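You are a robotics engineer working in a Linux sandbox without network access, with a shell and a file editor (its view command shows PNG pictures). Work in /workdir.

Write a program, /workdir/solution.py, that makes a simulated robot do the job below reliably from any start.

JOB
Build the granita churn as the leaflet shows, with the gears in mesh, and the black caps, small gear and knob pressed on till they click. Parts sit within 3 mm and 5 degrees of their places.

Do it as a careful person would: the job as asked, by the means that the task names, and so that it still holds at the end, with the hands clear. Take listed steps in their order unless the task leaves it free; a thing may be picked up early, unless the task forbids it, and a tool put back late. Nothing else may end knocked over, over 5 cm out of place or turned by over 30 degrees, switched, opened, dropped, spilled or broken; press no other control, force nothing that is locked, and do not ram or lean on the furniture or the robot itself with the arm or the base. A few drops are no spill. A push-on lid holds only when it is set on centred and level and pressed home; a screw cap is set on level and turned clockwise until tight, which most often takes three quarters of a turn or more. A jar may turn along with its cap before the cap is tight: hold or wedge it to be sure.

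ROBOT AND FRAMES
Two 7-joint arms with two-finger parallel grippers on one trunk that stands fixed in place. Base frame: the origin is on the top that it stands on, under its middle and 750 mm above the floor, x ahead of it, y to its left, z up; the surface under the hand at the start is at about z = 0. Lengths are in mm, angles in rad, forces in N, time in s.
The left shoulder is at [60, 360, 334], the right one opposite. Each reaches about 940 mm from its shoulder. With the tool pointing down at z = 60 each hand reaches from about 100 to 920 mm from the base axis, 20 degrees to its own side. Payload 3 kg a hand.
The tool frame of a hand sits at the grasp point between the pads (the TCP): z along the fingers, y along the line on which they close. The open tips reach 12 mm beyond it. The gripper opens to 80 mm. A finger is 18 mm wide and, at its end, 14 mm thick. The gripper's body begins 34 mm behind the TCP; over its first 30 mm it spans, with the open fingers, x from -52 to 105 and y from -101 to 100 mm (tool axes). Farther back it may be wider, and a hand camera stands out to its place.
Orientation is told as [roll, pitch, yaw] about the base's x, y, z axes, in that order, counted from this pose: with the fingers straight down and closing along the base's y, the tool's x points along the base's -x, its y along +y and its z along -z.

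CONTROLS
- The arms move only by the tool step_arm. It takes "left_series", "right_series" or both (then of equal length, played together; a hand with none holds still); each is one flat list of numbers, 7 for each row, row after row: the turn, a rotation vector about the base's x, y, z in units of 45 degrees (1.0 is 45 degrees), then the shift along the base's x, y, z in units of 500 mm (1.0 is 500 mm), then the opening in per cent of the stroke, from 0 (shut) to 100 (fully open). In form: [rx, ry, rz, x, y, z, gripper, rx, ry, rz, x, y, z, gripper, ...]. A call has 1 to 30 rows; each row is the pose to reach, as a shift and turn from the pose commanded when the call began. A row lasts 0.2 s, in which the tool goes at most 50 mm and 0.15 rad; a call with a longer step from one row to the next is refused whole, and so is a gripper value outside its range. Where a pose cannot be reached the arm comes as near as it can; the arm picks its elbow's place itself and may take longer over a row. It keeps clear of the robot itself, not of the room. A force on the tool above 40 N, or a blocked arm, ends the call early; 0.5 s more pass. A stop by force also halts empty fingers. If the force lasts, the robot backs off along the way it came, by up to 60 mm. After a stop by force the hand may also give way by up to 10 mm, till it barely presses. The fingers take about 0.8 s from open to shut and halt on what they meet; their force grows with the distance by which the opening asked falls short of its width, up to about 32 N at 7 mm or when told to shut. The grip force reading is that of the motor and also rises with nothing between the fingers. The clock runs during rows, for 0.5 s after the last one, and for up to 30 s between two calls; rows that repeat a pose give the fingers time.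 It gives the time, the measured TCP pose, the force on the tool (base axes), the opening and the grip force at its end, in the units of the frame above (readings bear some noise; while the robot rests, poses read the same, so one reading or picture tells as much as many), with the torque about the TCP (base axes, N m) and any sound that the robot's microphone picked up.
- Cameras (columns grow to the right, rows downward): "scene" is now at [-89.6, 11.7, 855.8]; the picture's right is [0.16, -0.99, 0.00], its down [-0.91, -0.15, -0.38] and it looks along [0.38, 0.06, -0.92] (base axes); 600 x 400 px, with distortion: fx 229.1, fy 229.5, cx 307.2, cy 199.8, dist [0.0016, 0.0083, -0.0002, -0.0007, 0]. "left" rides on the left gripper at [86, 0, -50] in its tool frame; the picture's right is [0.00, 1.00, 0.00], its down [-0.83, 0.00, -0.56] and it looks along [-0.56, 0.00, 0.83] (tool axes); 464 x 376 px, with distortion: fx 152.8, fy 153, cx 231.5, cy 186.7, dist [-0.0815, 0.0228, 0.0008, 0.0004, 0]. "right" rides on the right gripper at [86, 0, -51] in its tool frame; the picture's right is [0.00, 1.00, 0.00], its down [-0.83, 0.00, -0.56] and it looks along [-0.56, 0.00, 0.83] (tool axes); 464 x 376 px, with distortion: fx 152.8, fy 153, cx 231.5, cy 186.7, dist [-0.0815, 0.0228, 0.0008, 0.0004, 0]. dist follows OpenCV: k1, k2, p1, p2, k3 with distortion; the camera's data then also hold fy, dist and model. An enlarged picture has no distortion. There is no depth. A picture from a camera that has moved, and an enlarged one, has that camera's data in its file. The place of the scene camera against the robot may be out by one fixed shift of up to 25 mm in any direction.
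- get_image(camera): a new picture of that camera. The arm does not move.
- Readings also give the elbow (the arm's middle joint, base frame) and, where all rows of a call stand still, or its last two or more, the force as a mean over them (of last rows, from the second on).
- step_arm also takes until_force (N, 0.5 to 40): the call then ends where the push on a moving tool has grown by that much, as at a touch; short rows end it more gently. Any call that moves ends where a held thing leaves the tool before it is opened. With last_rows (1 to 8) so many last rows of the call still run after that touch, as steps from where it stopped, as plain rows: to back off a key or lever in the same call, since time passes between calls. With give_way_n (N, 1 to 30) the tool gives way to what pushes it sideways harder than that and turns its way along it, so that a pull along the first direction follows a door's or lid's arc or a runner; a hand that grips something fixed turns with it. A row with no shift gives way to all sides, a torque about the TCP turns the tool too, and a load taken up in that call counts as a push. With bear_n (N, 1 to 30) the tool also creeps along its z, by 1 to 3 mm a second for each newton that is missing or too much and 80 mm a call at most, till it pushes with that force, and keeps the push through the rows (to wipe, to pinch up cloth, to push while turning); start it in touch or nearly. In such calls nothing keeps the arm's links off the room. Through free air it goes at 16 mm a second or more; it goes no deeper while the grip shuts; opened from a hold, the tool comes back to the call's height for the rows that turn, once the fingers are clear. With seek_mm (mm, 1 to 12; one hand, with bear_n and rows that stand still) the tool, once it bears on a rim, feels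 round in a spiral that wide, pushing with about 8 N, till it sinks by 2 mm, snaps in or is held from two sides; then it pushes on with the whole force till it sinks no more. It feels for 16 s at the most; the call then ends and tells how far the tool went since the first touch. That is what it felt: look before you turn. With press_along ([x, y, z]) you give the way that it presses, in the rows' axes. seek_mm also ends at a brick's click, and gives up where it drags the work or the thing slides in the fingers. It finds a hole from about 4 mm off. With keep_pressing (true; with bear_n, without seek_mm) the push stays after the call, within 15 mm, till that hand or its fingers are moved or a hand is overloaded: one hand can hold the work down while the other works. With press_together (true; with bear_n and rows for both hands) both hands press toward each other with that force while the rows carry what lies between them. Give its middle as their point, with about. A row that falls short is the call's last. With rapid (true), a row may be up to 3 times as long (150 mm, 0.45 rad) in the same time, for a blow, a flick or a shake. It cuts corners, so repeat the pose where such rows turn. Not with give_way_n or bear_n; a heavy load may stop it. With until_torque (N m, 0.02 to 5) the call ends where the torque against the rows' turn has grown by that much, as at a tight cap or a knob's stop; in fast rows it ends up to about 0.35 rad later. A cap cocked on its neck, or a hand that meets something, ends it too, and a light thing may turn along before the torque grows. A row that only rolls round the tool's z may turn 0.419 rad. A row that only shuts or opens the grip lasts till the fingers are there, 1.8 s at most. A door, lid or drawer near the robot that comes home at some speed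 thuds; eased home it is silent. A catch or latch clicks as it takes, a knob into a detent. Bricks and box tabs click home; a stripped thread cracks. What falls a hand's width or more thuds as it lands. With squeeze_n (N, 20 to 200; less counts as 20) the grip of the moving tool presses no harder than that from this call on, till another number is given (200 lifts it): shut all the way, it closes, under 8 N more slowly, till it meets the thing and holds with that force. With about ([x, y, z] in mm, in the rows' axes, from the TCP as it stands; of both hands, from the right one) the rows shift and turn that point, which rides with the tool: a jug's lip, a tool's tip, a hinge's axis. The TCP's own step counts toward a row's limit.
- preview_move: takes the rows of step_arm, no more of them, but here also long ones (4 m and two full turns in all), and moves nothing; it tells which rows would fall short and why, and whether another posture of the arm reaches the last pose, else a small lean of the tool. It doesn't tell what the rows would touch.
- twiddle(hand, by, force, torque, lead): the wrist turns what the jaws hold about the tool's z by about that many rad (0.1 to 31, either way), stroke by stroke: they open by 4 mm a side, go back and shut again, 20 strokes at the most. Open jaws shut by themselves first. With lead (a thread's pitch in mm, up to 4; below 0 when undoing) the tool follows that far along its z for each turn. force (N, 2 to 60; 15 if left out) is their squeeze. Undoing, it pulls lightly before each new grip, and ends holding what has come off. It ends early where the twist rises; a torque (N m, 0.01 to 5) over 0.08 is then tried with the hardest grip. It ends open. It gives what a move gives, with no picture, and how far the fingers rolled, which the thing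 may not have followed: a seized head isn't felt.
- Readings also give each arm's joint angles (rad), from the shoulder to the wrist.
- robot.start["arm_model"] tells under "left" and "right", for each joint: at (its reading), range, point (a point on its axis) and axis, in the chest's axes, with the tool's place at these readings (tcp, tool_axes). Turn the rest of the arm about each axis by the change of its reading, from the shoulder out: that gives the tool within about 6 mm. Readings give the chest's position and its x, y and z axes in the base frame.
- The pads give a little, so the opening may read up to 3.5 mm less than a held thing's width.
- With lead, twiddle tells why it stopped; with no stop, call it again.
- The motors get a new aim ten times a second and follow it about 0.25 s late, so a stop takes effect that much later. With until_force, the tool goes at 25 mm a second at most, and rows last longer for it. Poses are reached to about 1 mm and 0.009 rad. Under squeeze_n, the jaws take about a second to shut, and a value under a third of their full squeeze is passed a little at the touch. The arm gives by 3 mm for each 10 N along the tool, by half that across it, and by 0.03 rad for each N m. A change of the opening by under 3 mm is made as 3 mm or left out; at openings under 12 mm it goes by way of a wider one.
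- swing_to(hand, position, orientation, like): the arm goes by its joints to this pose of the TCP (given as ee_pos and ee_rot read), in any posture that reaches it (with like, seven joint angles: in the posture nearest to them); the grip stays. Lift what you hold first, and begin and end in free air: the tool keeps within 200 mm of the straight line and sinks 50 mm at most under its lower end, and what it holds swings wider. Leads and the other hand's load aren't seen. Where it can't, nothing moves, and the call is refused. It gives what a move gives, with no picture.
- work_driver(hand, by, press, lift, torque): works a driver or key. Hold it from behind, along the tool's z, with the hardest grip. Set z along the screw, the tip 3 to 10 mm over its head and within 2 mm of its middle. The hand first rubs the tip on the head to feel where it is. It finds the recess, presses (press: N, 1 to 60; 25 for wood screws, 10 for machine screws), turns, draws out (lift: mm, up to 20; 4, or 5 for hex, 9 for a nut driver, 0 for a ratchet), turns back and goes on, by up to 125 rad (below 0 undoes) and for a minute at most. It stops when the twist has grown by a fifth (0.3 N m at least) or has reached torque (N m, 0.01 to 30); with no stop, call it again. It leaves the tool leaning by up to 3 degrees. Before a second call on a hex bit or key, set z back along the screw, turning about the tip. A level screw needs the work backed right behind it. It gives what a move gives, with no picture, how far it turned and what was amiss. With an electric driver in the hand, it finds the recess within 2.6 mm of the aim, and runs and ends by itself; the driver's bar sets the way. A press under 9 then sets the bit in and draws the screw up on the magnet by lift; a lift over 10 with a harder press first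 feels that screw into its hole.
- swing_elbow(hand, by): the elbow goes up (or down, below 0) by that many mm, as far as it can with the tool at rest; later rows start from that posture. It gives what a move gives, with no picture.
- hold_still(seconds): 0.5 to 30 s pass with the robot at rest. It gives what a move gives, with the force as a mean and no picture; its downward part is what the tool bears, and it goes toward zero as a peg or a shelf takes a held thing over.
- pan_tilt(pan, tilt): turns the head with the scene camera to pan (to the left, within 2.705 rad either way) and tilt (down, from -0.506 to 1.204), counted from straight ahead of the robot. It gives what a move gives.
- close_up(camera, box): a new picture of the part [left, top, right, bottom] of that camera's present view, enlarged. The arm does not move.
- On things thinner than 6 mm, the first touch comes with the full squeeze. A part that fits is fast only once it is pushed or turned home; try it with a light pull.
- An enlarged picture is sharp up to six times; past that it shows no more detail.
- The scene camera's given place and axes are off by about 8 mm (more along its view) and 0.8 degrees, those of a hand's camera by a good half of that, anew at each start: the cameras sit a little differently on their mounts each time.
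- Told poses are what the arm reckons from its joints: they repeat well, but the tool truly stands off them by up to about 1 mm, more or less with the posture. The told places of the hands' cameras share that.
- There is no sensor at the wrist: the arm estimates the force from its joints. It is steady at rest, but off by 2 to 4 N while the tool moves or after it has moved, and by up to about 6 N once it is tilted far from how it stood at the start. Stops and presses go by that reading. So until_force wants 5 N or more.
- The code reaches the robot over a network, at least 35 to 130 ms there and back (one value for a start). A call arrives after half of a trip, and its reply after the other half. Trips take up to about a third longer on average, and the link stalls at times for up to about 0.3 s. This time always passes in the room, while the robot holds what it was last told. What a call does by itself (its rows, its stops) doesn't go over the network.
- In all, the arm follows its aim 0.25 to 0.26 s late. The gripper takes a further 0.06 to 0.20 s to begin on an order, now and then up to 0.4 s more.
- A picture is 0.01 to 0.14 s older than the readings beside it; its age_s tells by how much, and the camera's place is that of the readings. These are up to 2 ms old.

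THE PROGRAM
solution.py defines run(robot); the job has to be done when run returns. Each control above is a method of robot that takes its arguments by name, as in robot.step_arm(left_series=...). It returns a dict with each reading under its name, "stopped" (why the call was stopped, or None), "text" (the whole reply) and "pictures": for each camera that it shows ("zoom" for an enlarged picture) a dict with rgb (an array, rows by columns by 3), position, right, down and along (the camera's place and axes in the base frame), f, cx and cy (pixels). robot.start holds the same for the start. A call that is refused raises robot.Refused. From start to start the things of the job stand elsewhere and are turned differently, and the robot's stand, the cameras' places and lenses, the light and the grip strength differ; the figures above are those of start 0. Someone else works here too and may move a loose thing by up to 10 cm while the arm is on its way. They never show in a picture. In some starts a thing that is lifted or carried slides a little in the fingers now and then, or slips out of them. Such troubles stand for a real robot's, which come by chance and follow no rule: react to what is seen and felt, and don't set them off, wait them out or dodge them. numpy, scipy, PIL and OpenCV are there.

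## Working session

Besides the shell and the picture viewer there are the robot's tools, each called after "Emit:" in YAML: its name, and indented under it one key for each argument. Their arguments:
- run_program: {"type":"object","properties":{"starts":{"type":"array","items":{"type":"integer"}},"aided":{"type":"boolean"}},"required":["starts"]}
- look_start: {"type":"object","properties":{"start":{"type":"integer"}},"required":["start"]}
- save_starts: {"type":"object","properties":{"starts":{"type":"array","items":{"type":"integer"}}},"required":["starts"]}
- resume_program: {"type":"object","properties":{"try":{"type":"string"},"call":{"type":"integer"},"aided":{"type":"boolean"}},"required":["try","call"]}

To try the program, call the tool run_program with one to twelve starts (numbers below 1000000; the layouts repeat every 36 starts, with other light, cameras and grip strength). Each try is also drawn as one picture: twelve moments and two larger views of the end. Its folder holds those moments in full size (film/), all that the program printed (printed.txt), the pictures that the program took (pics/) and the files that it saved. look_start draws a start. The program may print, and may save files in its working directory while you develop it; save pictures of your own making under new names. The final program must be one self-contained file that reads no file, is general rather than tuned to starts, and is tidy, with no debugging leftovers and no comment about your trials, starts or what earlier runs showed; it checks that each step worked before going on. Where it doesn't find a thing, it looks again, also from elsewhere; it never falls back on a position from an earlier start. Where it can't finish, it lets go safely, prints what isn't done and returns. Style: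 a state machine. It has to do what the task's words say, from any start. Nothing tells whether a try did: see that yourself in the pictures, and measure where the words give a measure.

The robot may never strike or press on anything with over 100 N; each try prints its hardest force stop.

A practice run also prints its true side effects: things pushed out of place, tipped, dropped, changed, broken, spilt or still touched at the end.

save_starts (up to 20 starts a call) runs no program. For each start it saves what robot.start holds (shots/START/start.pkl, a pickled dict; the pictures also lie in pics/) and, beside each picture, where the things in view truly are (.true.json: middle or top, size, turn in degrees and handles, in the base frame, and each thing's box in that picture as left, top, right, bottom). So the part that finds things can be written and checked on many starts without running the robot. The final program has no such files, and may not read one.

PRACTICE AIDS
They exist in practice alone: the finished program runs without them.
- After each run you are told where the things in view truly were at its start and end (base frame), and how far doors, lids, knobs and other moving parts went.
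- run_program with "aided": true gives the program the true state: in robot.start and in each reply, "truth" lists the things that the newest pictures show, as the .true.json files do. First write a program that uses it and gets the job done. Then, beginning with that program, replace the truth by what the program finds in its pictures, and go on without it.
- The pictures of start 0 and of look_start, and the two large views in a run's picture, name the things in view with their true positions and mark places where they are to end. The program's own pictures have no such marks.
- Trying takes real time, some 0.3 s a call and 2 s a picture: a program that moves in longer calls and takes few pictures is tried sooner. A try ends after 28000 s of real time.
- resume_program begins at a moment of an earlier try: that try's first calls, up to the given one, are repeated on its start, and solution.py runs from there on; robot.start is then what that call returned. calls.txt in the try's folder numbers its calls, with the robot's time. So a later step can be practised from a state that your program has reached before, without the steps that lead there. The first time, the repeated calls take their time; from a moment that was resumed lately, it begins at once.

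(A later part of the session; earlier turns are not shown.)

```bash
cd /workdir && wc -l src/*.py && cat src/h_survey.py
```

```text
   102 src/a_geom.py
   149 src/b_shape.py
   188 src/c_parts.py
   290 src/d_fit.py
   212 src/e_arm.py
   198 src/f_hand.py
   265 src/g_kit.py
   182 src/h_survey.py
   810 src/i_churn.py
  2396 total


# ---------------------------------------------------------------- finding the parts on the bench

def paint_map(views, paint, level):
    """For each cell of the bench, the share of the views that show the paint at that height over it."""
    points = np.concatenate([BENCH, np.full(BENCH.shape[:2] + (1,), level)], -1)
    total, count = np.zeros((2,) + BENCH.shape[:2], np.float32)
    for view in views:
        pixels = view.project(points)
        seen = view.contains(pixels)
        total[seen] += sample(view.likeness(paint), pixels[seen])
        count += seen
    return total / (count + 0.5)


def proposals(rest, views, count):
    """The likeliest poses of a part, judged by its paint alone."""
    share = paint_map(views, rest.shape.paint, rest.level)
    yaws = np.arange(0, rest.alike, 0.2 if rest.radius < 60 else 0.1) if rest.alike > 1 else [0.0]
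    scores = np.array([rest.response(share, yaw) for yaw in yaws])
    best, poses = scores.max(0), []
    while len(poses) < count and best.max() > 0.08:
        cell = np.unravel_index(best.argmax(), best.shape)
        poses.append(standing(*BENCH[cell], 0, yaws[scores[:, cell[0], cell[1]].argmax()]))
        best[norm(BENCH - BENCH[cell]) < np.clip(1.3 * rest.radius, 20, 42)] = 0
    return poses


def merit(shape, pose, views):
    """0 to 1: how well the two best views bear a pose out."""
    marks = sorted(support * np.sqrt(max(paint, 0)) * min(1.0, 1.5 * shown)
                   for support, paint, shown in (evidence(shape, pose, view) for view in views))
    return float(np.mean(marks[-2:])) if marks else 0.0


def settle(rest, spot, views, span=8.0, turned=True):
    """Fits a part that lies within `span` of a spot and may be `turned`; returns the true spot and its merit."""
    shape, middle = rest.shape, carry(spot, rest.shape.skin.mean(0))
    views = sorted((view for view in views if view.contains(view.project(middle), 8)),
                   key=lambda view: norm(origin(view.pose) - middle))[:4]
    if not views:
        return spot, 0.0
    freedom = np.array([span, span, 0, 0, 0, min(0.25, 1.2 * span / rest.radius) * (rest.alike > 1)])
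    spot = fit(shape, search(shape, spot, views, freedom), views, freedom, (4, 3, 2, 2))[0]
    if turned and 0 < rest.alike < 1 and views[0].pixel_size(middle) < 0.8:
        freedom = np.array([1, 1, 0, 0, 0, rest.alike / 2])
        spot = fit(shape, search(shape, spot, views, freedom, 1.5), views, freedom, (3, 2, 2))[0]
    yaws = np.arange(0.0, rest.period - 0.01, rest.alike) if rest.period and turned else [0.0]
    spots = [spot @ turn(Z * yaw) for yaw in yaws]
    if len(spots) == 2:
        spots[1] = fit(shape, search(shape, spots[1], views, freedom / 2), views, freedom, (4, 3, 2, 2))[0]
    merits = [merit(shape, each, views) for each in spots]
    return spots[np.argmax(merits)], max(merits)


def candidates(rests, views, count):
    """The (merit, rest, spot) at which a part may lie in one of the `rests`, the best first."""
    found = [(mark, rest, spot) for rest in rests
             for spot, mark in (settle(rest, guess, views) for guess in proposals(rest, views, count + 4))]
    return sorted(found, key=lambda each: -each[0])


def identify(kind, views, near):
    """The (merit, rest, spot) that best explains close views of a part which lies `near` a point."""
    found = [(0.0, None, None)]
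    for rest in kind.rests:
        turns = np.arange(0, rest.alike, 0.4) if rest.alike > 1 and rest.radius < 25 else [0.0]
        for guess in proposals(rest, views, 2):
            if norm(origin(guess) - near) < 10 + rest.radius:
                found += [(mark, rest, spot) for spot, mark in (settle(rest, guess @ turn(Z * yaw), views) for yaw in turns)]
    return max(found, key=lambda each: each[0])


def crank_turned(pose, views):
    """The large gear's pose after the turn, by whole teeth, that brings its crank pin to where the views show one."""
    def mark(yaw):
        turned = pose @ turn(Z * yaw)
        return pin_support(turned, views)

    return pose


def overlap(a, b):
    return a.shape.distance(carry(inverse(a.pose), b.skin)).min() < -2


def badge_side(pose, views):
    """Above 0 if the stand's yellow badge shows on the pose's -y side, below 0 if on the other; 0 if unseen."""
    vote = 0.0
    for side, view in itertools.product((1, -1), views):
        points = carry(pose, [(x, -74 * side, 43 + z) for x in (-8, 0, 8) for z in (-8, 0, 8)])
        facing = unit(origin(view.pose) - points[4]) @ pose[:3, 1] * -side
        if facing > 0.15 and view.shows(points).all():
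            yellow, teal = (sample(view.likeness(paint), view.project(points)).mean() for paint in (YELLOW, TEAL))
            vote += side * facing * (2 * yellow - teal)
    return vote


# ---------------------------------------------------------------- mapping everything else

def level_warp(view, z):
    """The homography from (x, y) at the height z to the view's pixels."""
    back = inverse(view.pose)
    return view.matrix() @ np.c_[back[:3, :2], back[:3, 2] * z + back[:3, 3]]


def raised_points(view, others):
    """Points that stand off the bench, found by sweeping a level upward till the views agree."""
    def plain(each):
        tones = each.blurred(0.6) - (each.wood[0], 0, 0)
        return np.where(each.open[..., None], tones, 9).astype(np.float32)

    levels, size = np.arange(0, 300, 4.0), tuple(view.size)
    own, theirs = plain(view), [plain(other) for other in others]
    slopes = [cv2.blur(np.abs(cv2.Sobel(view.blurred(0.8), -1, *way)).sum(2), (5, 5)) for way in ((1, 0), (0, 1))]
    rows, columns = np.nonzero((np.minimum(*slopes) > 0.12) & (view.likeness(WOOD) < 0.5)
                               & ndimage.binary_erosion(view.open, iterations=3))
    costs = []
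    for z in levels:
        back, each = np.linalg.inv(level_warp(view, z)), []
        for other, tones in zip(others, theirs):
            warped = cv2.warpPerspective(tones, level_warp(other, z) @ back, size,
                                         flags=cv2.INTER_LINEAR | cv2.WARP_INVERSE_MAP, borderValue=(9, 9, 9))
            change = np.minimum(cv2.transform(cv2.absdiff(warped, own), np.ones((1, 3))), 0.5)
            each.append(cv2.blur(change, (7, 7))[rows, columns])
        costs.append(np.sort(each, 0)[:2].mean(0))
    costs = np.array(costs)
    height, least = levels[costs.argmin(0)], costs.min(0)
    rival = np.where(np.abs(levels[:, None] - height) > 15, costs, 1).min(0)
    sure = (least < 0.2) & (least < 0.75 * rival) & (height > 10) & (height < levels[-1])
    return view.on_level(np.c_[columns, rows][sure], height[sure, None])


def obstacle_points(views):
    """Points on whatever stands on the bench; each is borne out by two views."""
    clouds = []
    for view in views:
        others = sorted(views, key=lambda other: norm(origin(other.pose) - origin(view.pose)))[1:5]
        clouds.append(thinned(raised_points(view, others), 5.0))
    points = np.vstack(clouds)
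    votes = sum(cKDTree(cloud).query_ball_point(points, 10.0, return_length=True) >= 3 for cloud in clouds if len(cloud))
    return thinned(points[votes >= 2], 6.0)


def bench_limits(views):
    """How far the bench was seen to reach ahead and to the left; walls may begin there."""
    wooden = ndimage.binary_opening(paint_map(views, WOOD, 0) > 0.4, iterations=5)
    labels = ndimage.label(wooden)[0]
    return BENCH[labels == np.bincount(labels[wooden]).argmax()].max(0)


def apart_from(parts, points):
    """The points that do not lie over or beside one of the parts."""
    for part in parts:
        sides = ConvexHull(part.skin[:, :2]).equations
        points = points[(points[:, :2] @ sides[:, :2].T + sides[:, 2]).max(1) > 14]
    return points


def clutter(points, parts):
    """Balls on the things that are not parts of the kit.

    The cameras miss thin upright pieces, so a low thing of some size is taken to be as tall as a pack,
    and anything that is well out of the hands' way as taller than the stand.
    """
    points = apart_from(parts, points)
    cells = np.round((points[:, :2] - BENCH[0, 0]) / 8).astype(int)
    keep = ((cells >= 0) & (cells < 250)).all(1)
    heights = np.zeros((250, 250))
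    np.maximum.at(heights, tuple(cells[keep].T), points[keep, 2])
    labels, count = ndimage.label(ndimage.binary_dilation(heights > 0))
    kit, balls = cKDTree(np.vstack([part.skin[:, :2] for part in parts])), [np.zeros((0, 3))]
    for label in range(1, count + 1):
        footprint = ndimage.binary_erosion(ndimage.binary_fill_holes(labels == label))
        if footprint.sum() < 12:
            continue
        places, tops = BENCH[0, 0] + 8 * np.argwhere(footprint), heights[footprint]
        tops = np.maximum(tops, np.where(kit.query(places)[0] > 170, 210, 88 * (np.percentile(tops, 90) < 150)))
        balls += [np.c_[places, tops * share] for share in np.linspace(1, 0.1, 9)]
    balls = np.vstack(balls)
    return as_balls(thinned(balls[balls[:, 2] > 0], 8.0), 6.0)
```

```bash
cd /workdir && cat src/c_parts.py && cat dev/seat5.py && cat dev/gear2.py
```

```text
# ---------------------------------------------------------------- the kit and the hand
# Each part's frame has its origin in the middle of its foot, with z up as it is built in.

ANY = (-999, 999)
# Hue (degrees), saturation and lightness are counted against the bench's wood (see View.colours);
# `tint` is the way in which the tones change at an edge, from whatever lies around to this paint.
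Paint = collections.namedtuple('Paint', 'hue saturation lightness tint')
TEAL = Paint((197, 222), (0.25, 9), ANY, (0, -1, -0.2))
BLUE = Paint((222, 255), (0.45, 9), ANY, (0, -0.5, -1))
YELLOW = Paint((72, 95), (0.85, 9), ANY, (0.3, 0, 1))
ORANGE = Paint((42, 71), (0.85, 9), ANY, (0, 1, 0.3))
RED = Paint((5, 42), (0.55, 9), ANY, (0, 1, 0))
BLACK = Paint(ANY, (-1, 0.42), (-9, -0.4), (-1, 0, 0))
WHITE = Paint(ANY, (-1, 0.22), (-0.1, 9), None)
GREY = Paint(ANY, (-1, 0.3), ANY, None)
WOOD = Paint((50, 78), (0.38, 0.76), ANY, None)

QUARTERS = [turn(Z * k * PI / 2) for k in range(4)]

POST_X, AXLE_X, CRANK_RADIUS, BORE = 85.0, 36.9, 15.8, 4.4
FLOOR_Z, SLOT_Y, BRIDGE_Z, BRIDGE_THICKNESS, GEAR_THICKNESS = 12.0, 56.2, 140.5, 9.0, 12.0
CRANK_TO_TOOTH = np.radians(1.8)
FOOT_RADIUS = 100.0


def stand_shape():
    """The posts lie along x; the yellow badge faces -y."""
    shape = Shape(TEAL)
    for pose in QUARTERS:
        for rim in ([(74, -68, 85), (74, 68, 85)], [(66.9, -67, 85), (66.9, 67, 85)]):
            shape.path(carry(pose, rim))
        shape.rod(*carry(pose, [(70, 70, 2), (70, 70, 83)]), 4.0)
        shape.block((66.9, -72, 0), (74, 72, 85), pose)
    shape.block((-67, -67, 0), (67, 67, FLOOR_Z))
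    for side in (1, -1):
        shape.rounded_block((side * 72, -11.7, 46), (side * 95.3, 11.7, 83.4), 2.0)
    shape.bare()
    for pose in QUARTERS:
        shape.block((34, 34, 0), (66.9, 66.9, 84), pose)
    for side in (1, -1):
        shape.turned([(6.5, 84), (6.5, BRIDGE_Z), (4, BRIDGE_Z), (4, 161), (2.8, 163)], side * POST_X, plain=(0, 3))
    return shape


def pack_shape():
    shape = Shape(BLUE)
    shape.rounded_block((-33.05, -10.05, 0), (33.05, 10.05, 94.1), 3.0)
    return shape


def striped_pack_shape():
    """The stripes are not quite in the middle, which tells a fallen pack's top from its foot."""
    shape = pack_shape()
    for y, z, half in itertools.product((10.1, -10.1), (23.7, 37.8, 52, 66.1), (2.1, -2.1)):
        shape.rod((-24, y, z + half), (24, y, z + half))
    return shape


def can_shape():
    shape = Shape(GREY)
    for z, radius in ((0, 42), (105, 42), (105, 39.9)):
        shape.ring((0, 0, z), radius)
    shape.rod((0, 0, 0), (0, 0, 105), 42)
    shape.cone(0, 0, 42, 0, 42, 3)
    for angle in np.arange(18) * PI / 9:
        shape.block((39.9, -7.2, 0), (41.3, 7.2, 105), turn(Z * angle))
    return shape


def paddle_shape():
    shape = Shape(GREY)
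    shape.turned([(5, 77.7), (5, 134.6), (4, 134.6), (4, 147.2), (2.8, 149)], plain=(0, 3))
    shape.cone(0, 0, 5, 0, 5, 77.7)
    for pose in QUARTERS:
        shape.block((0, -1.5, 0), (37.3, 1.5, 77.7), pose)
        for y in (1.5, -1.5):
            shape.path(carry(pose, [(6, y, 77.7), (37.3, y, 77.7), (37.3, y, 4)]))
            shape.path(carry(pose, [(6, y, 0), (34, y, 0)]))
    return shape


def lid_shape():
    shape = Shape(WHITE)
    shape.turned([(44, 7), (44, 10.3), (14, 10.3), (14, 27)])
    shape.ring((0, 0, 27), 5.6)
    shape.ring((0, 0, 0), 37)
    shape.cone(0, 0, 37, 0, 39.3, 7)
    return shape


def bridge_shape():
    """The axle of the large gear stands on +x."""
    shape, top = Shape(TEAL), BRIDGE_THICKNESS
    shape.rounded_block((-99.2, -15.05, 0), (99.2, 15.05, top - 0.2), 0.0)
    shape.bare()
    for x, radius in ((0, 5.8), (POST_X, 4.5), (-POST_X, 4.5)):
        shape.ring((x, 0, top - 0.2), radius)
    shape.turned([(8.05, top - 0.2), (8.05, top + 0.9), (4, top + 0.9), (4, 23.5), (2.8, 25.3)], AXLE_X, plain=(0, 3))
    return shape


def cap_shape():
    shape = Shape(BLACK)
    shape.turned([(10, 0), (10, 16), (8, 18)])
    shape.ring((0, 0, 0), BORE)
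    return shape


def add_teeth(shape, count, root, tip, half, phase=0.0):
    for angle in phase + np.arange(count) * 2 * PI / count:
        pose, top = turn(Z * angle), GEAR_THICKNESS - 0.9
        shape.path(carry(pose, [(tip, 0, 0.9), (tip, 0, top)]))
        for side in (1, -1):
            shape.path(carry(pose, [(root + 0.5, side * half, top), (tip, side * 0.3, top)]))
        flank = [(root - 1, half), (root + 0.5, half), (tip, 0.3)]
        shape.hull(carry(pose, [(x, side * y, z) for x, y in flank for side in (1, -1) for z in (0.9, top)]))


def small_gear_shape():
    """A tooth points along x."""
    shape = Shape(ORANGE)
    shape.turned([(9.65, 0), (9.65, GEAR_THICKNESS)], plain=(0, 1))
    shape.turned([(8.5, GEAR_THICKNESS), (8.5, 20.5), (7, 22)], plain=(0,))
    shape.ring((0, 0, 0), BORE)
    add_teeth(shape, 12, 9.65, 13.7, 1.4)
    return shape


def large_gear_shape():
    """The crank pin stands on +x."""
    shape = Shape(YELLOW)
    shape.turned([(21.65, 0), (21.65, GEAR_THICKNESS)], plain=(0,))
    shape.ring((0, 0, GEAR_THICKNESS), BORE)
    add_teeth(shape, 24, 21.65, 25.7, 1.1, CRANK_TO_TOOTH)
    shape.bare()
    shape.turned([(3, GEAR_THICKNESS), (3, 24), (2, 25.6)], CRANK_RADIUS, plain=(1,))
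    return shape


def knob_shape():
    """The bore is in the narrow end, at the origin."""
    shape = Shape(RED)
    shape.turned([(8.25, 0), (8.25, 14.8), (9.25, 28), (7, 32.9)], plain=(1, 2))
    return shape


def trunk_shape(shoulders):
    """The camera's mast and the arms' feet, which overhang the bench."""
    shape = Shape()
    shape.turned([(45, 0), (45, 85)])
    shape.rounded_block((-92, -27, 83), (74, 27, 107), 0.0)
    shape.rod((0, 0, 105), (-140, 0, 800), 16)
    for x, y, _ in shoulders:
        shape.turned([(73, 0), (70, 33), (FOOT_RADIUS, 33), (FOOT_RADIUS, 260)], x, y)
        shape.rounded_block((x - 150, y - 92, 0), (x - 12, y + 92, 25), 0.0)
        shape.rounded_block((x - 140, y - 72, 25), (x - 20, y + 72, 80), 0.0)
    return shape


@functools.cache
def hand_shape(gap):
    """The gripper with its camera, in the tool's frame."""
    shape = Shape()
    for side in (1, -1):
        for sections in ([(9, 0, 14.5, 11.7), (9.5, 0, 17, -7)],
                         [(9.5, 8, 17, -7), (10.5, 10, 26, -25), (10.5, 10, 26.5, -36)]):
            shape.hull([(x, side * (gap / 2 + y), z) for half, inner, outer, z in sections
                        for x in (half, -half) for y in (inner, outer)])
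    body = [(14, 92, -34.5), (19, 101, -50), (20, 104, -101), (32, 35, -101)]
    shape.hull([(a * x, b * y, z) for x, y, z in body for a in (1, -1) for b in (1, -1)])
    shape.block((-52, -17, -88), (-20, 17, -44))
    for half, section in ((16, [(92, -47), (109, -72), (90, -86), (73, -61)]),
                          (12, [(25, -102), (25, -88), (82, -66), (85, -80)])):
        shape.hull([(x, y, z) for x, z in section for y in (half, -half)])
    shape.cone(0, 0, 48, -240, 46, -101)
    return shape


@functools.cache
def hand_corners(gap):
    """The points of the gripper that can come nearest to the bench."""
    corners = [(x, side * (gap / 2 + y), 11.7) for x in (9, -9) for y in (0, 14.5) for side in (1, -1)]
    corners += [(x, y, z) for x, half, z in ((14, 92, -34.5), (-14, 92, -34.5), (19, 101, -50), (-19, 101, -50),
                                             (-52, 17, -44), (-52, 17, -88), (92, 16, -47), (109, 16, -72))
                for y in (half, -half)]
    return np.vstack([corners, circle(12) * 47 - Z * 101])

from seat4 import *
PIN=Shape(GREY);PIN.turned([(3, GEAR_THICKNESS), (3, 24), (2, 25.6)], CRANK_RADIUS, plain=(1,))
def score(P,v,y):
    q=P@turn(Z*y);pts,n,e=visible_edges(PIN,q,v,3.0)
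    if len(pts)<8: return 0,0
    px=v.project(carry(q,pts));I=v.blurred(1.0);ch=sample(I,px+n*1.0)-sample(I,px-n*1.0)
    skin=v.project(carry(q,[(CRANK_RADIUS+a,b,z) for a,b,_ in circle(8)*2 for z in (12.5,13.5,15,18,22)]))
    return edge_strength(ch,e).mean(),sample(v.likeness(GREY),skin).mean()
ims=[];ys=np.radians(np.arange(-180,180,1.))
for name,P0,vs,truth in D:
    txt=name
    for v in mk(P0,vs):
        P,s=best_fit(S,(P0,search(S,P0,[v],(2.5,2.5,2,0,0,PI/24))),[v],(1.5,1.5,1.5,0,0,.04))
        E=np.array([score(P,v,y) for y in ys]);B=E[:,0]*(0.3+E[:,1]);k=B.argmax();far=np.abs(wrap(ys-ys[k]))>.3
        txt+=f' | fit {np.degrees(wrap(yaw_of(P)-yaw_of(P0))):.0f} pin {np.degrees(ys[k]):.0f} {B[k]:.2f}/{B[far].max():.2f}@{np.degrees(ys[far][B[far].argmax()]):.0f}'
        ims.append(overlay(v,[(PIN,P@turn(Z*ys[k]))],text=name))
    if truth is not None:
        t=carry(inverse(P),truth);txt+=f'  true {np.degrees(np.arctan2(t[1],t[0])):.0f} r{norm(t[:2]):.1f}'
    print(txt)
from off import *
from mont import mont
lib.fit=debug._fit
D=pickle.load(open('/workdir/dev/gears.pkl','rb'));S=LARGE_GEAR.shape
def mk(vs,others=()): return [View(d,p,[(hand_shape(gap),tool)]+[(KINDS[k].shape,q) for k,q in others],w) for d,p,tool,gap,w in vs]
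PIN=Shape(GREY);PIN.turned([(3, GEAR_THICKNESS), (3, 24), (2, 25.6)], CRANK_RADIUS, plain=(1,))
def score(P,v,y):
    q=P@turn(Z*y);pts,n,e=visible_edges(PIN,q,v,3.0)
    if len(pts)<8: return 0,0
    px=v.project(carry(q,pts));I=v.blurred(1.0);ch=sample(I,px+n*1.0)-sample(I,px-n*1.0)
    skin=v.project(carry(q,[(CRANK_RADIUS+a,b,z) for a,b,_ in circle(8)*2 for z in (12.5,13.5,15,18,22)]))
    return edge_strength(ch,e).mean(),sample(v.likeness(GREY),skin).mean()
ys=np.radians(np.arange(-30,30,1.))
if __name__=='__main__':
  ims=[]
  for name,P1,v1,P2,v2,others in D:
    txt=name
    for P,vs in ((P1,mk(v1)),(P2,mk(v2,others))):
        for v in vs:
            E=np.array([score(P,v,y) for y in ys]);B=E[:,0]*(0.3+E[:,1]);txt+=f' {np.degrees(ys[B.argmax()]):.0f}({B.max():.2f})'
            if name[-2:] in('73','82','55','05'): ims.append(overlay(v,[(S,P)],text=name))
    print(txt,end=' | ')
  mont('/tmp/a.png',ims[:12],3,1)
```

```bash
cd /workdir && sed -n 1,420p src/i_churn.py
```

```text
# ---------------------------------------------------------------- the state machine

STATIONS = {'right': [(240, -880), (420, -770), (240, -660), (420, -550), (240, -440), (420, -330), (240, -220),
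                      (420, -110), (190, -50)],
            'left': [(190, 130), (420, 110), (270, 250), (420, 330), (240, 440)]}
SURVEY_HEIGHT, BELOW_FINGERS = 400.0, (100, 0, 364, 214)
ROUND_THE_STAND = ((-1.6, 290, 10, 0), (-0.6, 330, 130, 0.3), (0.3, 300, -110, -0.4), (1.3, 290, 10, 0),
                   (2.6, 290, 10, 0), (0, 340, -250, -0.6), (0, 400, 0, 0), (0.4, 420, -330, -0.6))
PARKED = {'right': tool_at(280, -560, 600), 'left': tool_at(260, 490, 620)}
LIKELY, FOUND = 0.28, 0.45  # merits
MOST_SETBACKS, MOST_STATES = 20, 150  # for one part
IN_HAND = (1.5, 0.5, 1.5, 0.02, 0.04, 0.01)
TOUCH, BUMP = 7.0, 16.0  # forces

Plan = collections.namedtuple('Plan', 'cost part hand grasp part_pose fetch bring target')


class Churn:
    """Each state is a method that does its share of the job and returns the next state."""

    def __init__(self, robot):
        self.robot = robot
        self.hands = [Hand(robot, name) for name in ('right', 'left')]
        self.trunk = Trunk([hand.arm.shoulder for hand in self.hands])
        unexplored = BENCH[::8, ::8].reshape(-1, 2)
        self.clutter = as_balls(np.c_[unexplored, np.where(unexplored[:, 0] > 400, 250, 150)], 12.0)
        self.walls = np.array([740.0, 700.0])
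        bare = Room(self.clutter, self.walls, self.trunk, MAST_BALLS)
        self.parks = {hand.name: bare.best_posture(hand.arm, [PARKED[hand.name]])[1] for hand in self.hands}
        self.close_views, self.wide_views = [], []
        self.stand, self.parts, self.built = None, [], []
        self.plan = None  # for the part that is being dealt with
        self.aim = np.eye(4)  # that part's planned turn on its seat
        self.bias, self.clarity = np.eye(4), 1.0  # how that part showed in the fingers when it was taken
        self.clicks = 0  # how many the hand had heard before that part
        self.retreat = None  # the height and the pose by which the hand gets back into free air
        self.traces, self.clues = [], []  # where a missing part was last, and those of these places not yet searched
        self.leads, self.decoys = [], []  # where something like it was seen, and where that proved to be something else
        self.setbacks, self.barred, self.trouble, self.failed = 0, [], None, None

    def run(self):
        state, states_spent = self.rise, collections.Counter()
        while state:
            states_spent[len(self.built)] += 1
            if self.setbacks >= MOST_SETBACKS or states_spent[len(self.built)] > MOST_STATES:
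                return self.give_up()
            try:
                state = state()
            except (Trouble, self.robot.Refused) as trouble:
                print(f'{state.__name__}: {trouble}')
                self.setbacks, self.trouble, self.failed = self.setbacks + 1, trouble, state
                state = self.recover

    @property
    def step(self):
        return STEPS[len(self.built)]

    @property
    def part(self):
        return self.plan.part

    @property
    def hand(self):
        return self.plan.hand

    # ------------------------------------------------------------ helpers: moving about

    def other(self, hand):
        return self.hands[hand is self.hands[0]]

    def room(self, hand, without=None, parked=True):
        """What a hand must keep clear of, with the other arm parked or where it is."""
        other = self.other(hand)
        things = [as_balls(part.skin, 0.0) for part in self.parts if part is not without
                  and part.holder not in self.hands and not (without and part.holder is without)]
        links = np.vstack([other.arm.column,
                           other.arm.balls(self.parks[other.name] if parked else other.joints, other.load)])
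        return Room(np.vstack([self.clutter] + things), self.walls, self.trunk,
                    np.vstack([MAST_BALLS, links + (0, 0, 0, 18), (*other.arm.shoulder, Trunk.SHOULDER_FENCE)]))

    def park(self, hand):
        if norm(origin(hand.pose) - origin(PARKED[hand.name])) > 20:
            hand.travel(self.parks[hand.name], self.room(hand, parked=False))

    def go(self, hand, posture):
        """Takes a hand to a posture, once the other arm is out of the way."""
        self.park(self.other(hand))
        hand.travel(posture, self.room(hand))

    def go_to(self, way):
        """Takes the hand to the top of a way, and asks the robot whether it would follow it down."""
        try:
            self.go(self.hand, way.posture)
            if not self.hand.can_follow(way.poses[1:]):
                raise NoWay(f'the {self.hand.name} arm cannot reach down as planned')
        except NoWay:
            self.barred.append((self.hand.name, way.poses[-1]))
            raise
        self.retreat = way.poses[1][2, 3], way.poses[0]

    def back_off(self):
        """Takes the hand straight up, and from there as far back to where it came down from as the arm will go."""
        if self.retreat:
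            (height, hover), hand = self.retreat, self.hand
            with contextlib.suppress(FellShort):
                if hand.pose[2, 3] < height - 2:
                    hand.move(raised(hand.pose, height - hand.pose[2, 3]), pace=12)
            with contextlib.suppress(FellShort):
                if hand.pose[2, 3] < hover[2, 3] - 5:
                    hand.move(hover, pace=25)
            self.retreat = None

    def let_go(self):
        self.hand.unload()
        self.hand.grip(self.plan.grasp.width + RELEASE)
        self.back_off()

    def visit(self, hand, poses, count):
        """Takes the hand to as many of the poses as it can reach, up to `count`; yields at each."""
        room = self.room(hand)
        for pose in poses:
            found = count and room.around_hand(pose, hand.gap) > 15 and room.best_posture(hand.arm, [pose], 3.0)
            if found and room.around_arm(hand.arm, found[1], hand.load) > 10:
                try:
                    self.go(hand, found[1])
                except NoWay:
                    continue
                count -= 1
                yield pose

    def circle_over(self, hand, point, height, count):
        """Visits poses from which the hand's camera looks down on a point from several sides."""
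        heading = yaw_of(hand.pose @ POINTING_DOWN)
        poses = [standing(*point[:2], height + back / 3, heading + turned) @ tool_at(-back, 0, 0)
                 for back in (0, 110, 220) for turned in (0, 1.2, -1.2, 2.4, -2.4)]
        return self.visit(hand, poses, count)

    def tour(self, hand, variant):
        """Visits the stations over the hand's side of the bench; each `variant` has other points of view."""
        heading, aside = 0.5 * np.sin(2.0 * variant), 50 * np.sin(1.3 * variant)
        stations = [tool_at(x, y + aside, SURVEY_HEIGHT, heading) for x, y in STATIONS[hand.name]]
        return self.visit(hand, stations, len(stations))

    # ------------------------------------------------------------ helpers: looking

    def screened(self, views, part):
        """The views, with the hand and all the other parts as what may hide `part`."""
        for view in views:
            view.blockers[1:] = [(other.shape, other.pose) for other in self.parts if other is not part
                                 and norm(origin(other.pose) - origin(part.pose)) < 250]
        return views

    def look(self, hand, part, margin):
        return self.screened([hand.look_at(part.skin[::20], margin)], part)[0]

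    def views_over(self, points, margin, height):
        """Pictures of some points from several sides, by the nearer hand if it can get there."""
        middle, hands = np.atleast_2d(points).mean(0), [hand for hand in self.hands if hand.aimed]
        busy = self.plan and self.hand
        for hand in sorted(hands, key=lambda each: norm(each.arm.shoulder - middle) - 300 * (each is busy)):
            if hand.opening < Hand.STROKE and not hand.held_gap:
                hand.grip(Hand.STROKE)
            if views := [hand.look_at(points, margin) for _ in self.circle_over(hand, middle, height, 3)]:
                return views
        return []

    def views_round_stand(self, hand):
        x, y, _ = origin(self.stand.pose)
        ahead = np.arctan2(y - hand.arm.shoulder[1], x - hand.arm.shoulder[0])
        poses = [standing(x, y, z, ahead + hand.arm.side * heading) @ tool_at(forward, 0, 0, 0, lean)
                 for heading, z, forward, lean in ROUND_THE_STAND]
        return [self.look(hand, self.stand, 15) for _ in self.visit(hand, poses, 5)]

    def is_new(self, part):
        return not any(overlap(each, part) for each in self.parts)

    def doubt(self, find):
        """What to take off a find's merit for being far from the missing part's traces, or there from the start."""
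        if not self.is_new(find):
            return 1.0
        away = min((norm(origin(find.spot) - trace) for trace in self.traces), default=100)
        return 0.3 * settle(find.rest, find.spot, self.close_views, 3, False)[1] + away / 5000 if away > 40 else 0.0

    def sight_loose(self, span, least, turned):
        """Takes a close look at the part on the bench and updates its pose; its merit must be above `least`."""
        part = self.part
        spot, mark = settle(part.rest, part.spot, [self.look(self.hand, part, span + 6)], span, turned)
        if mark < least:
            raise Lost(f'the {part.kind.name} is not where it was')
        part.lay(part.rest, spot)

    def sight_stand(self, views):
        """Updates the stand's pose, and so those of the parts in it; tells whether the views show enough for that."""
        stand, views = self.stand, self.screened(views, self.stand)
        if edge_count(stand.shape, stand.pose, views) < 70:
            return False
        for span in (3, 10, 30):
            pose = stand.pose if span == 3 else search(stand.shape, stand.pose, views, (span, span, 0, 0, 0, span / 120))
            pose, support = fit(stand.shape, pose, views, (span, span, 0.3, 0, 0, span / 120))
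            if support > 0.62:
                stand.local = pose
                return True
        raise StandMoved('the stand is not where it was')

    def sight_seat(self):
        """Updates the seat's pose by the stand and, where the hand hides that, by the part that bears the seat.

        The large gear is always looked at, as it may have been turned.
        """
        base, stand_seen = self.base(), self.sight_stand([self.look(self.hand, self.stand, 10)])
        free = base.kind is LARGE_GEAR
        if base is self.stand or stand_seen and not free:
            return
        views = [self.look(self.hand, base, 8)]
        if edge_count(base.shape, base.pose, views) > 70:
            starts = base.pose, search(base.shape, base.pose, views, (2.5, 2.5, 2, 0, 0, free * PI / 24))
            pose, support = best_fit(base.shape, starts, views, (1.5, 1.5, 1.5, 0, 0, 0.04))
            if support < 0.35:
                raise StandMoved(f'the {base.kind.name} is not where it was')
            base.attach(self.stand, crank_turned(pose, views) if free else pose)

    def fit_load(self, view, local):
        """The pose of the held part in the tool's frame, as the view shows it near `local`, and its support."""
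        tool, support = fit(self.part.shape.moved(local), view.tool, [view], IN_HAND, (8, 5, 3, 2, 2))
        return inverse(view.tool) @ tool @ local, support

    def sight_load(self):
        """Follows the held part, which may have slid or swung in the fingers."""
        view, last = self.look(self.hand, self.part, 14), self.part.local @ inverse(self.bias)
        seen, support = self.fit_load(view, last)
        if support < self.clarity - 0.04:
            found = search(self.part.shape.moved(last), view.tool, [view], (8, 0, 10, 0, 0.25, 0))
            starts = [inverse(view.tool) @ found] + [shift(*-view.tool[2, :3] * slide) for slide in (3, 6, 9, 12)]
            other = max((self.fit_load(view, start @ last) for start in starts), key=lambda each: each[1])
            if other[1] > support + 0.06:
                seen, support = other
        if support > 0.4 * self.clarity:
            self.part.local = seen @ self.bias

    def sight_built(self):
        """Looks at the part on its seat from two sides and updates its pose; tells whether it is there."""
        part, hand, views, closer = self.part, self.hand, [], []
        for _ in self.circle_over(hand, origin(part.pose), 260, 2):
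            views.append(self.look(hand, self.stand, 10))
            closer.append(self.look(hand, part, 14))
        self.sight_stand(views)
        closer, twist = self.screened(closer, part), 0.05 * bool(part.kind.period)
        starts = [part.pose, search(part.shape, part.pose, closer, (3, 3, 3, 0, 0, twist))]
        pose, support = best_fit(part.shape, starts, closer, (2, 2, 3, 0, 0, twist))
        if support < 0.55:
            higher = search(part.shape, raised(part.pose, 8), closer, (4, 4, 8, 0, 0, 2 * twist))
            pose, support = best_fit(part.shape, (pose, higher), closer, (2, 2, 3, 0.05, 0.05, twist))
        part.attach(self.stand, pose)
        return support > 0.75 or merit(part.shape, pose, closer) > 0.2

    # ------------------------------------------------------------ helpers: planning

    def base(self):
        return next((part for part in self.built if part.kind is self.step.base), self.stand)

    def seat(self):
        """The pose that the present step's part is to have."""
        step, stand = self.step, self.stand.pose
        x, y, _ = carry(inverse(stand) @ self.base().pose, (*step.at, 0))
        return stand @ standing(x, y, step.z, step.yaw)

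    def height(self):
        """How far the part is above its seat."""
        return self.part.pose[2, 3] - self.seat()[2, 3]

    def seats(self, part):
        """The (cost, pose) pairs in which a part may sit on its seat."""
        seat = self.seat()
        if part.kind is not LARGE_GEAR:
            return [(0.0, seat @ turn(Z * yaw)) for yaw in spins(part.kind.period)]
        small = self.built[-1].pose
        across = np.arctan2(*(origin(seat) - origin(small))[1::-1])
        meshing = across - CRANK_TO_TOOTH - (yaw_of(small) + PI / 12 - across) / 2
        first = wrap(meshing - yaw_of(seat), PI / 12)
        return [(EASY if yaw else 0.0, seat @ turn(Z * (first + yaw))) for yaw in spins(PI / 12)]

    def free_spots(self, part, rest, room):
        """Yields spots on the bench, with much room around them, on which a part may be put down in a rest."""
        grid = np.array([(x, y, 20) for x in range(240, 520, 20) for y in range(-440, 320, 20)], float)
        yaws = np.arange(0, rest.period - 0.01, PI / 6) if rest.alike > 1 else [0.0]
        footprint = thinned(rest.shape.skin * (1, 1, 0), 25)
        space = np.array([room.around_points(grid[:, None] + carry(turn(Z * yaw), footprint)).min(1) for yaw in yaws])
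        worth = np.minimum(space, 90) - norm(grid[:, :2] - (330, origin(self.stand.pose)[1])) / 15
        worth[:, norm(grid[:, :2] - origin(part.pose)[:2]) < 30] -= 50
        worth[space < 20] = -np.inf
        while np.isfinite(worth.max()):
            row, cell = np.unravel_index(worth.argmax(), worth.shape)
            yield standing(*grid[cell, :2], 0, yaws[row])
            worth[row, norm(grid - grid[cell]) < 70] = -np.inf

    def holds(self, part, room):
        """The tool poses, in the part's frame, by which it is held or for which there is room."""
        if part.holder:
            return [inverse(part.local)]
        spots = [part.spot @ turn(Z * yaw) for yaw in spins(part.rest.period)]
        fitting = (grasp for grasp in part.rest.grasps
                   if any(room.around_hand(spot @ grasp.pose, opening_for(grasp)) > 1.5 for spot in spots))
        return [hold_of(part.rest, grasp) for grasp in itertools.islice(fitting, 12)]

    def stopovers(self, part, bound=EASY - 0.5, rest=None):
        """The (cost, pose) pairs in which a part may be put down so that it can then be built in within `bound`.

        In any `rest` but the first it is enough that a hand can then take the part.
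        """
        rest, kept, targets = rest or part.kind.rests[0], (part.rest, part.holder, part.local), []
        room = self.room(self.hands[0], without=part)
        holds = self.holds(part, room)
        poses = [turn(Z * yaw) @ rest.pose for yaw in spins(rest.period if rest.alike > 1 else 0)]
        spots = (spot for spot in itertools.islice(self.free_spots(part, rest, room), 250)
                 if any(room.around_hand(spot @ pose @ hold, 40) > 4 for pose in poses for hold in holds))
        for spot in list(itertools.islice(spots, 40 if rest.alike > 1 else 4)):
            part.lay(rest, spot)
            onward = self.best_plan(part, self.seats(part) if rest is part.kind.rests[0] else None, bound)
            if onward:
                targets += [(onward.cost / 3, spot @ pose) for pose in poses]
            if len(targets) > max(5, len(poses)):
                break
        part.rest, part.holder, part.local = kept
        return targets

    def turnovers(self, part, index=1):
        """The same for a fallen part and one of its kind's later rests, as long as that is no step back."""
        rests = part.kind.rests
        return self.stopovers(part, rest=rests[index]) if index <= rests.index(part.rest) else []

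    def allowed(self, hand, ends):
        """The (cost, tool pose) pairs, with no end of cost for those at which this hand has failed."""
        barred = [pose for name, pose in self.barred if name == hand.name]
        return [(np.inf if any(norm(origin(end) - origin(pose)) < 6 and norm(rotvec_between(end, pose)) < 0.12
                               for pose in barred) else cost, end) for cost, end in ends]

    def heights(self, targets):
        """How far over these targets (cost, pose) the way down is plumb, and where it begins: above the posts."""
        if on_bench(self.step.kind, targets[0][1]):
            return (NEAR,), 130
        return (self.step.lead + 14,), max(self.step.lead + 45, 205 - targets[0][1][2, 3])

    def best_plan(self, part, targets, bound):
        """The cheapest way to take a part to one of the `targets` (cost, pose) or, with None, just to take it."""
        rooms = {hand: self.room(hand, without=part) for hand in self.hands if hand.aimed}
        room, best = next(iter(rooms.values())), None
        poses = [part.spot @ turn(Z * yaw) @ part.rest.pose for yaw in spins(part.rest.period)]
        for grasp in part.rest.grasps:
            if grasp.cost + 0.3 >= bound:
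                break
            gap, hold = opening_for(grasp), hold_of(part.rest, grasp)
            picks = priced(room, [(grasp.cost, pose) for pose in poses], inverse(part.rest.pose) @ grasp.pose, gap)
            if min(cost for cost, _ in picks) >= bound:
                continue
            places = priced(room, targets or [], hold, grasp.width + RELEASE)
            load = carry(inverse(hold), part.shape.skin[::8])
            for hand in rooms:
                change = 0.3 if self.plan and hand is not self.hand else 0.0
                left = bound - change - min((cost for cost, _ in places), default=0.0)
                fetch = best_way(rooms[hand], hand.arm, self.allowed(hand, picks), gap, load, left)
                if fetch and not targets:
                    bound = change + fetch.cost
                    best = Plan(bound, part, hand, grasp, poses[fetch.end], fetch, None, None)
                elif fetch and (bring := best_way(rooms[hand], hand.arm, self.allowed(hand, places), gap, load,
                                                  bound - change - fetch.cost, *self.heights(targets))):
                    bound = change + fetch.cost + bring.cost
                    best = Plan(bound, part, hand, grasp, poses[fetch.end], fetch, bring, targets[bring.end][1])
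        return best

    def best_tug(self, thing, plans, way):
        """The best of the `plans` for sliding a thing along `way`, priced by how well the next part can then be taken."""
        kept, tugs = thing.local, []
        body = np.vstack([part.skin[::4] for part in self.parts if thing in (part, part.holder)])
        for plan in plans:
            start, end = plan.fetch.poses[2], shift(*way) @ plan.fetch.poses[2]
            room, arm = self.room(plan.hand, without=thing), plan.hand.arm
            if (passable(room, start, end, plan.grasp.width, carry(inverse(start), body))
                    and room.best_posture(arm, [start, end])):
                thing.local = shift(*way) @ kept
                away = best_way(self.room(plan.hand, without=plan.part), arm, [(0.0, end)], plan.grasp.width + RELEASE,
                                -Z[None] * 50, HARD)
                tugs += [plan._replace(bring=away)] if away else []
                thing.local = kept
        thing.local = shift(*way) @ kept
        takes = [take.cost for part in self.loose() if tugs and (take := self.best_plan(part, None, HARD))]
        thing.local = kept
        return takes and min(tugs, key=lambda tug: tug.cost)._replace(cost=min(takes))

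    def cheapest(self, parts, offer, bound):
        """The best plan for taking any of the parts to one of the targets on `offer` for it."""
        best = None
        for part in parts:
            targets = offer(part)
            best = targets and self.best_plan(part, targets, best.cost if best else bound) or best
        return best

    def loose(self):
        """The parts on the bench that would do for the present step."""
        return [part for part in self.parts if part.kind is self.step.kind and part.holder is None]

    def adopt(self, plan):
        self.plan, self.aim = plan, inverse(self.seat()) @ plan.target

    # ------------------------------------------------------------ states: getting to know the bench

    def rise(self):
        for hand in self.hands:
            hand.move(raised(hand.pose, max(0, SURVEY_HEIGHT - hand.pose[2, 3])))
        return self.survey

    def survey(self):
        self.close_views, self.wide_views = [], []
        for hand in self.hands:
            views = []
            for _ in self.tour(hand, self.setbacks):
                views.append(hand.look(BELOW_FINGERS))
                self.wide_views.append(hand.look_wide())
            if not views:
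```

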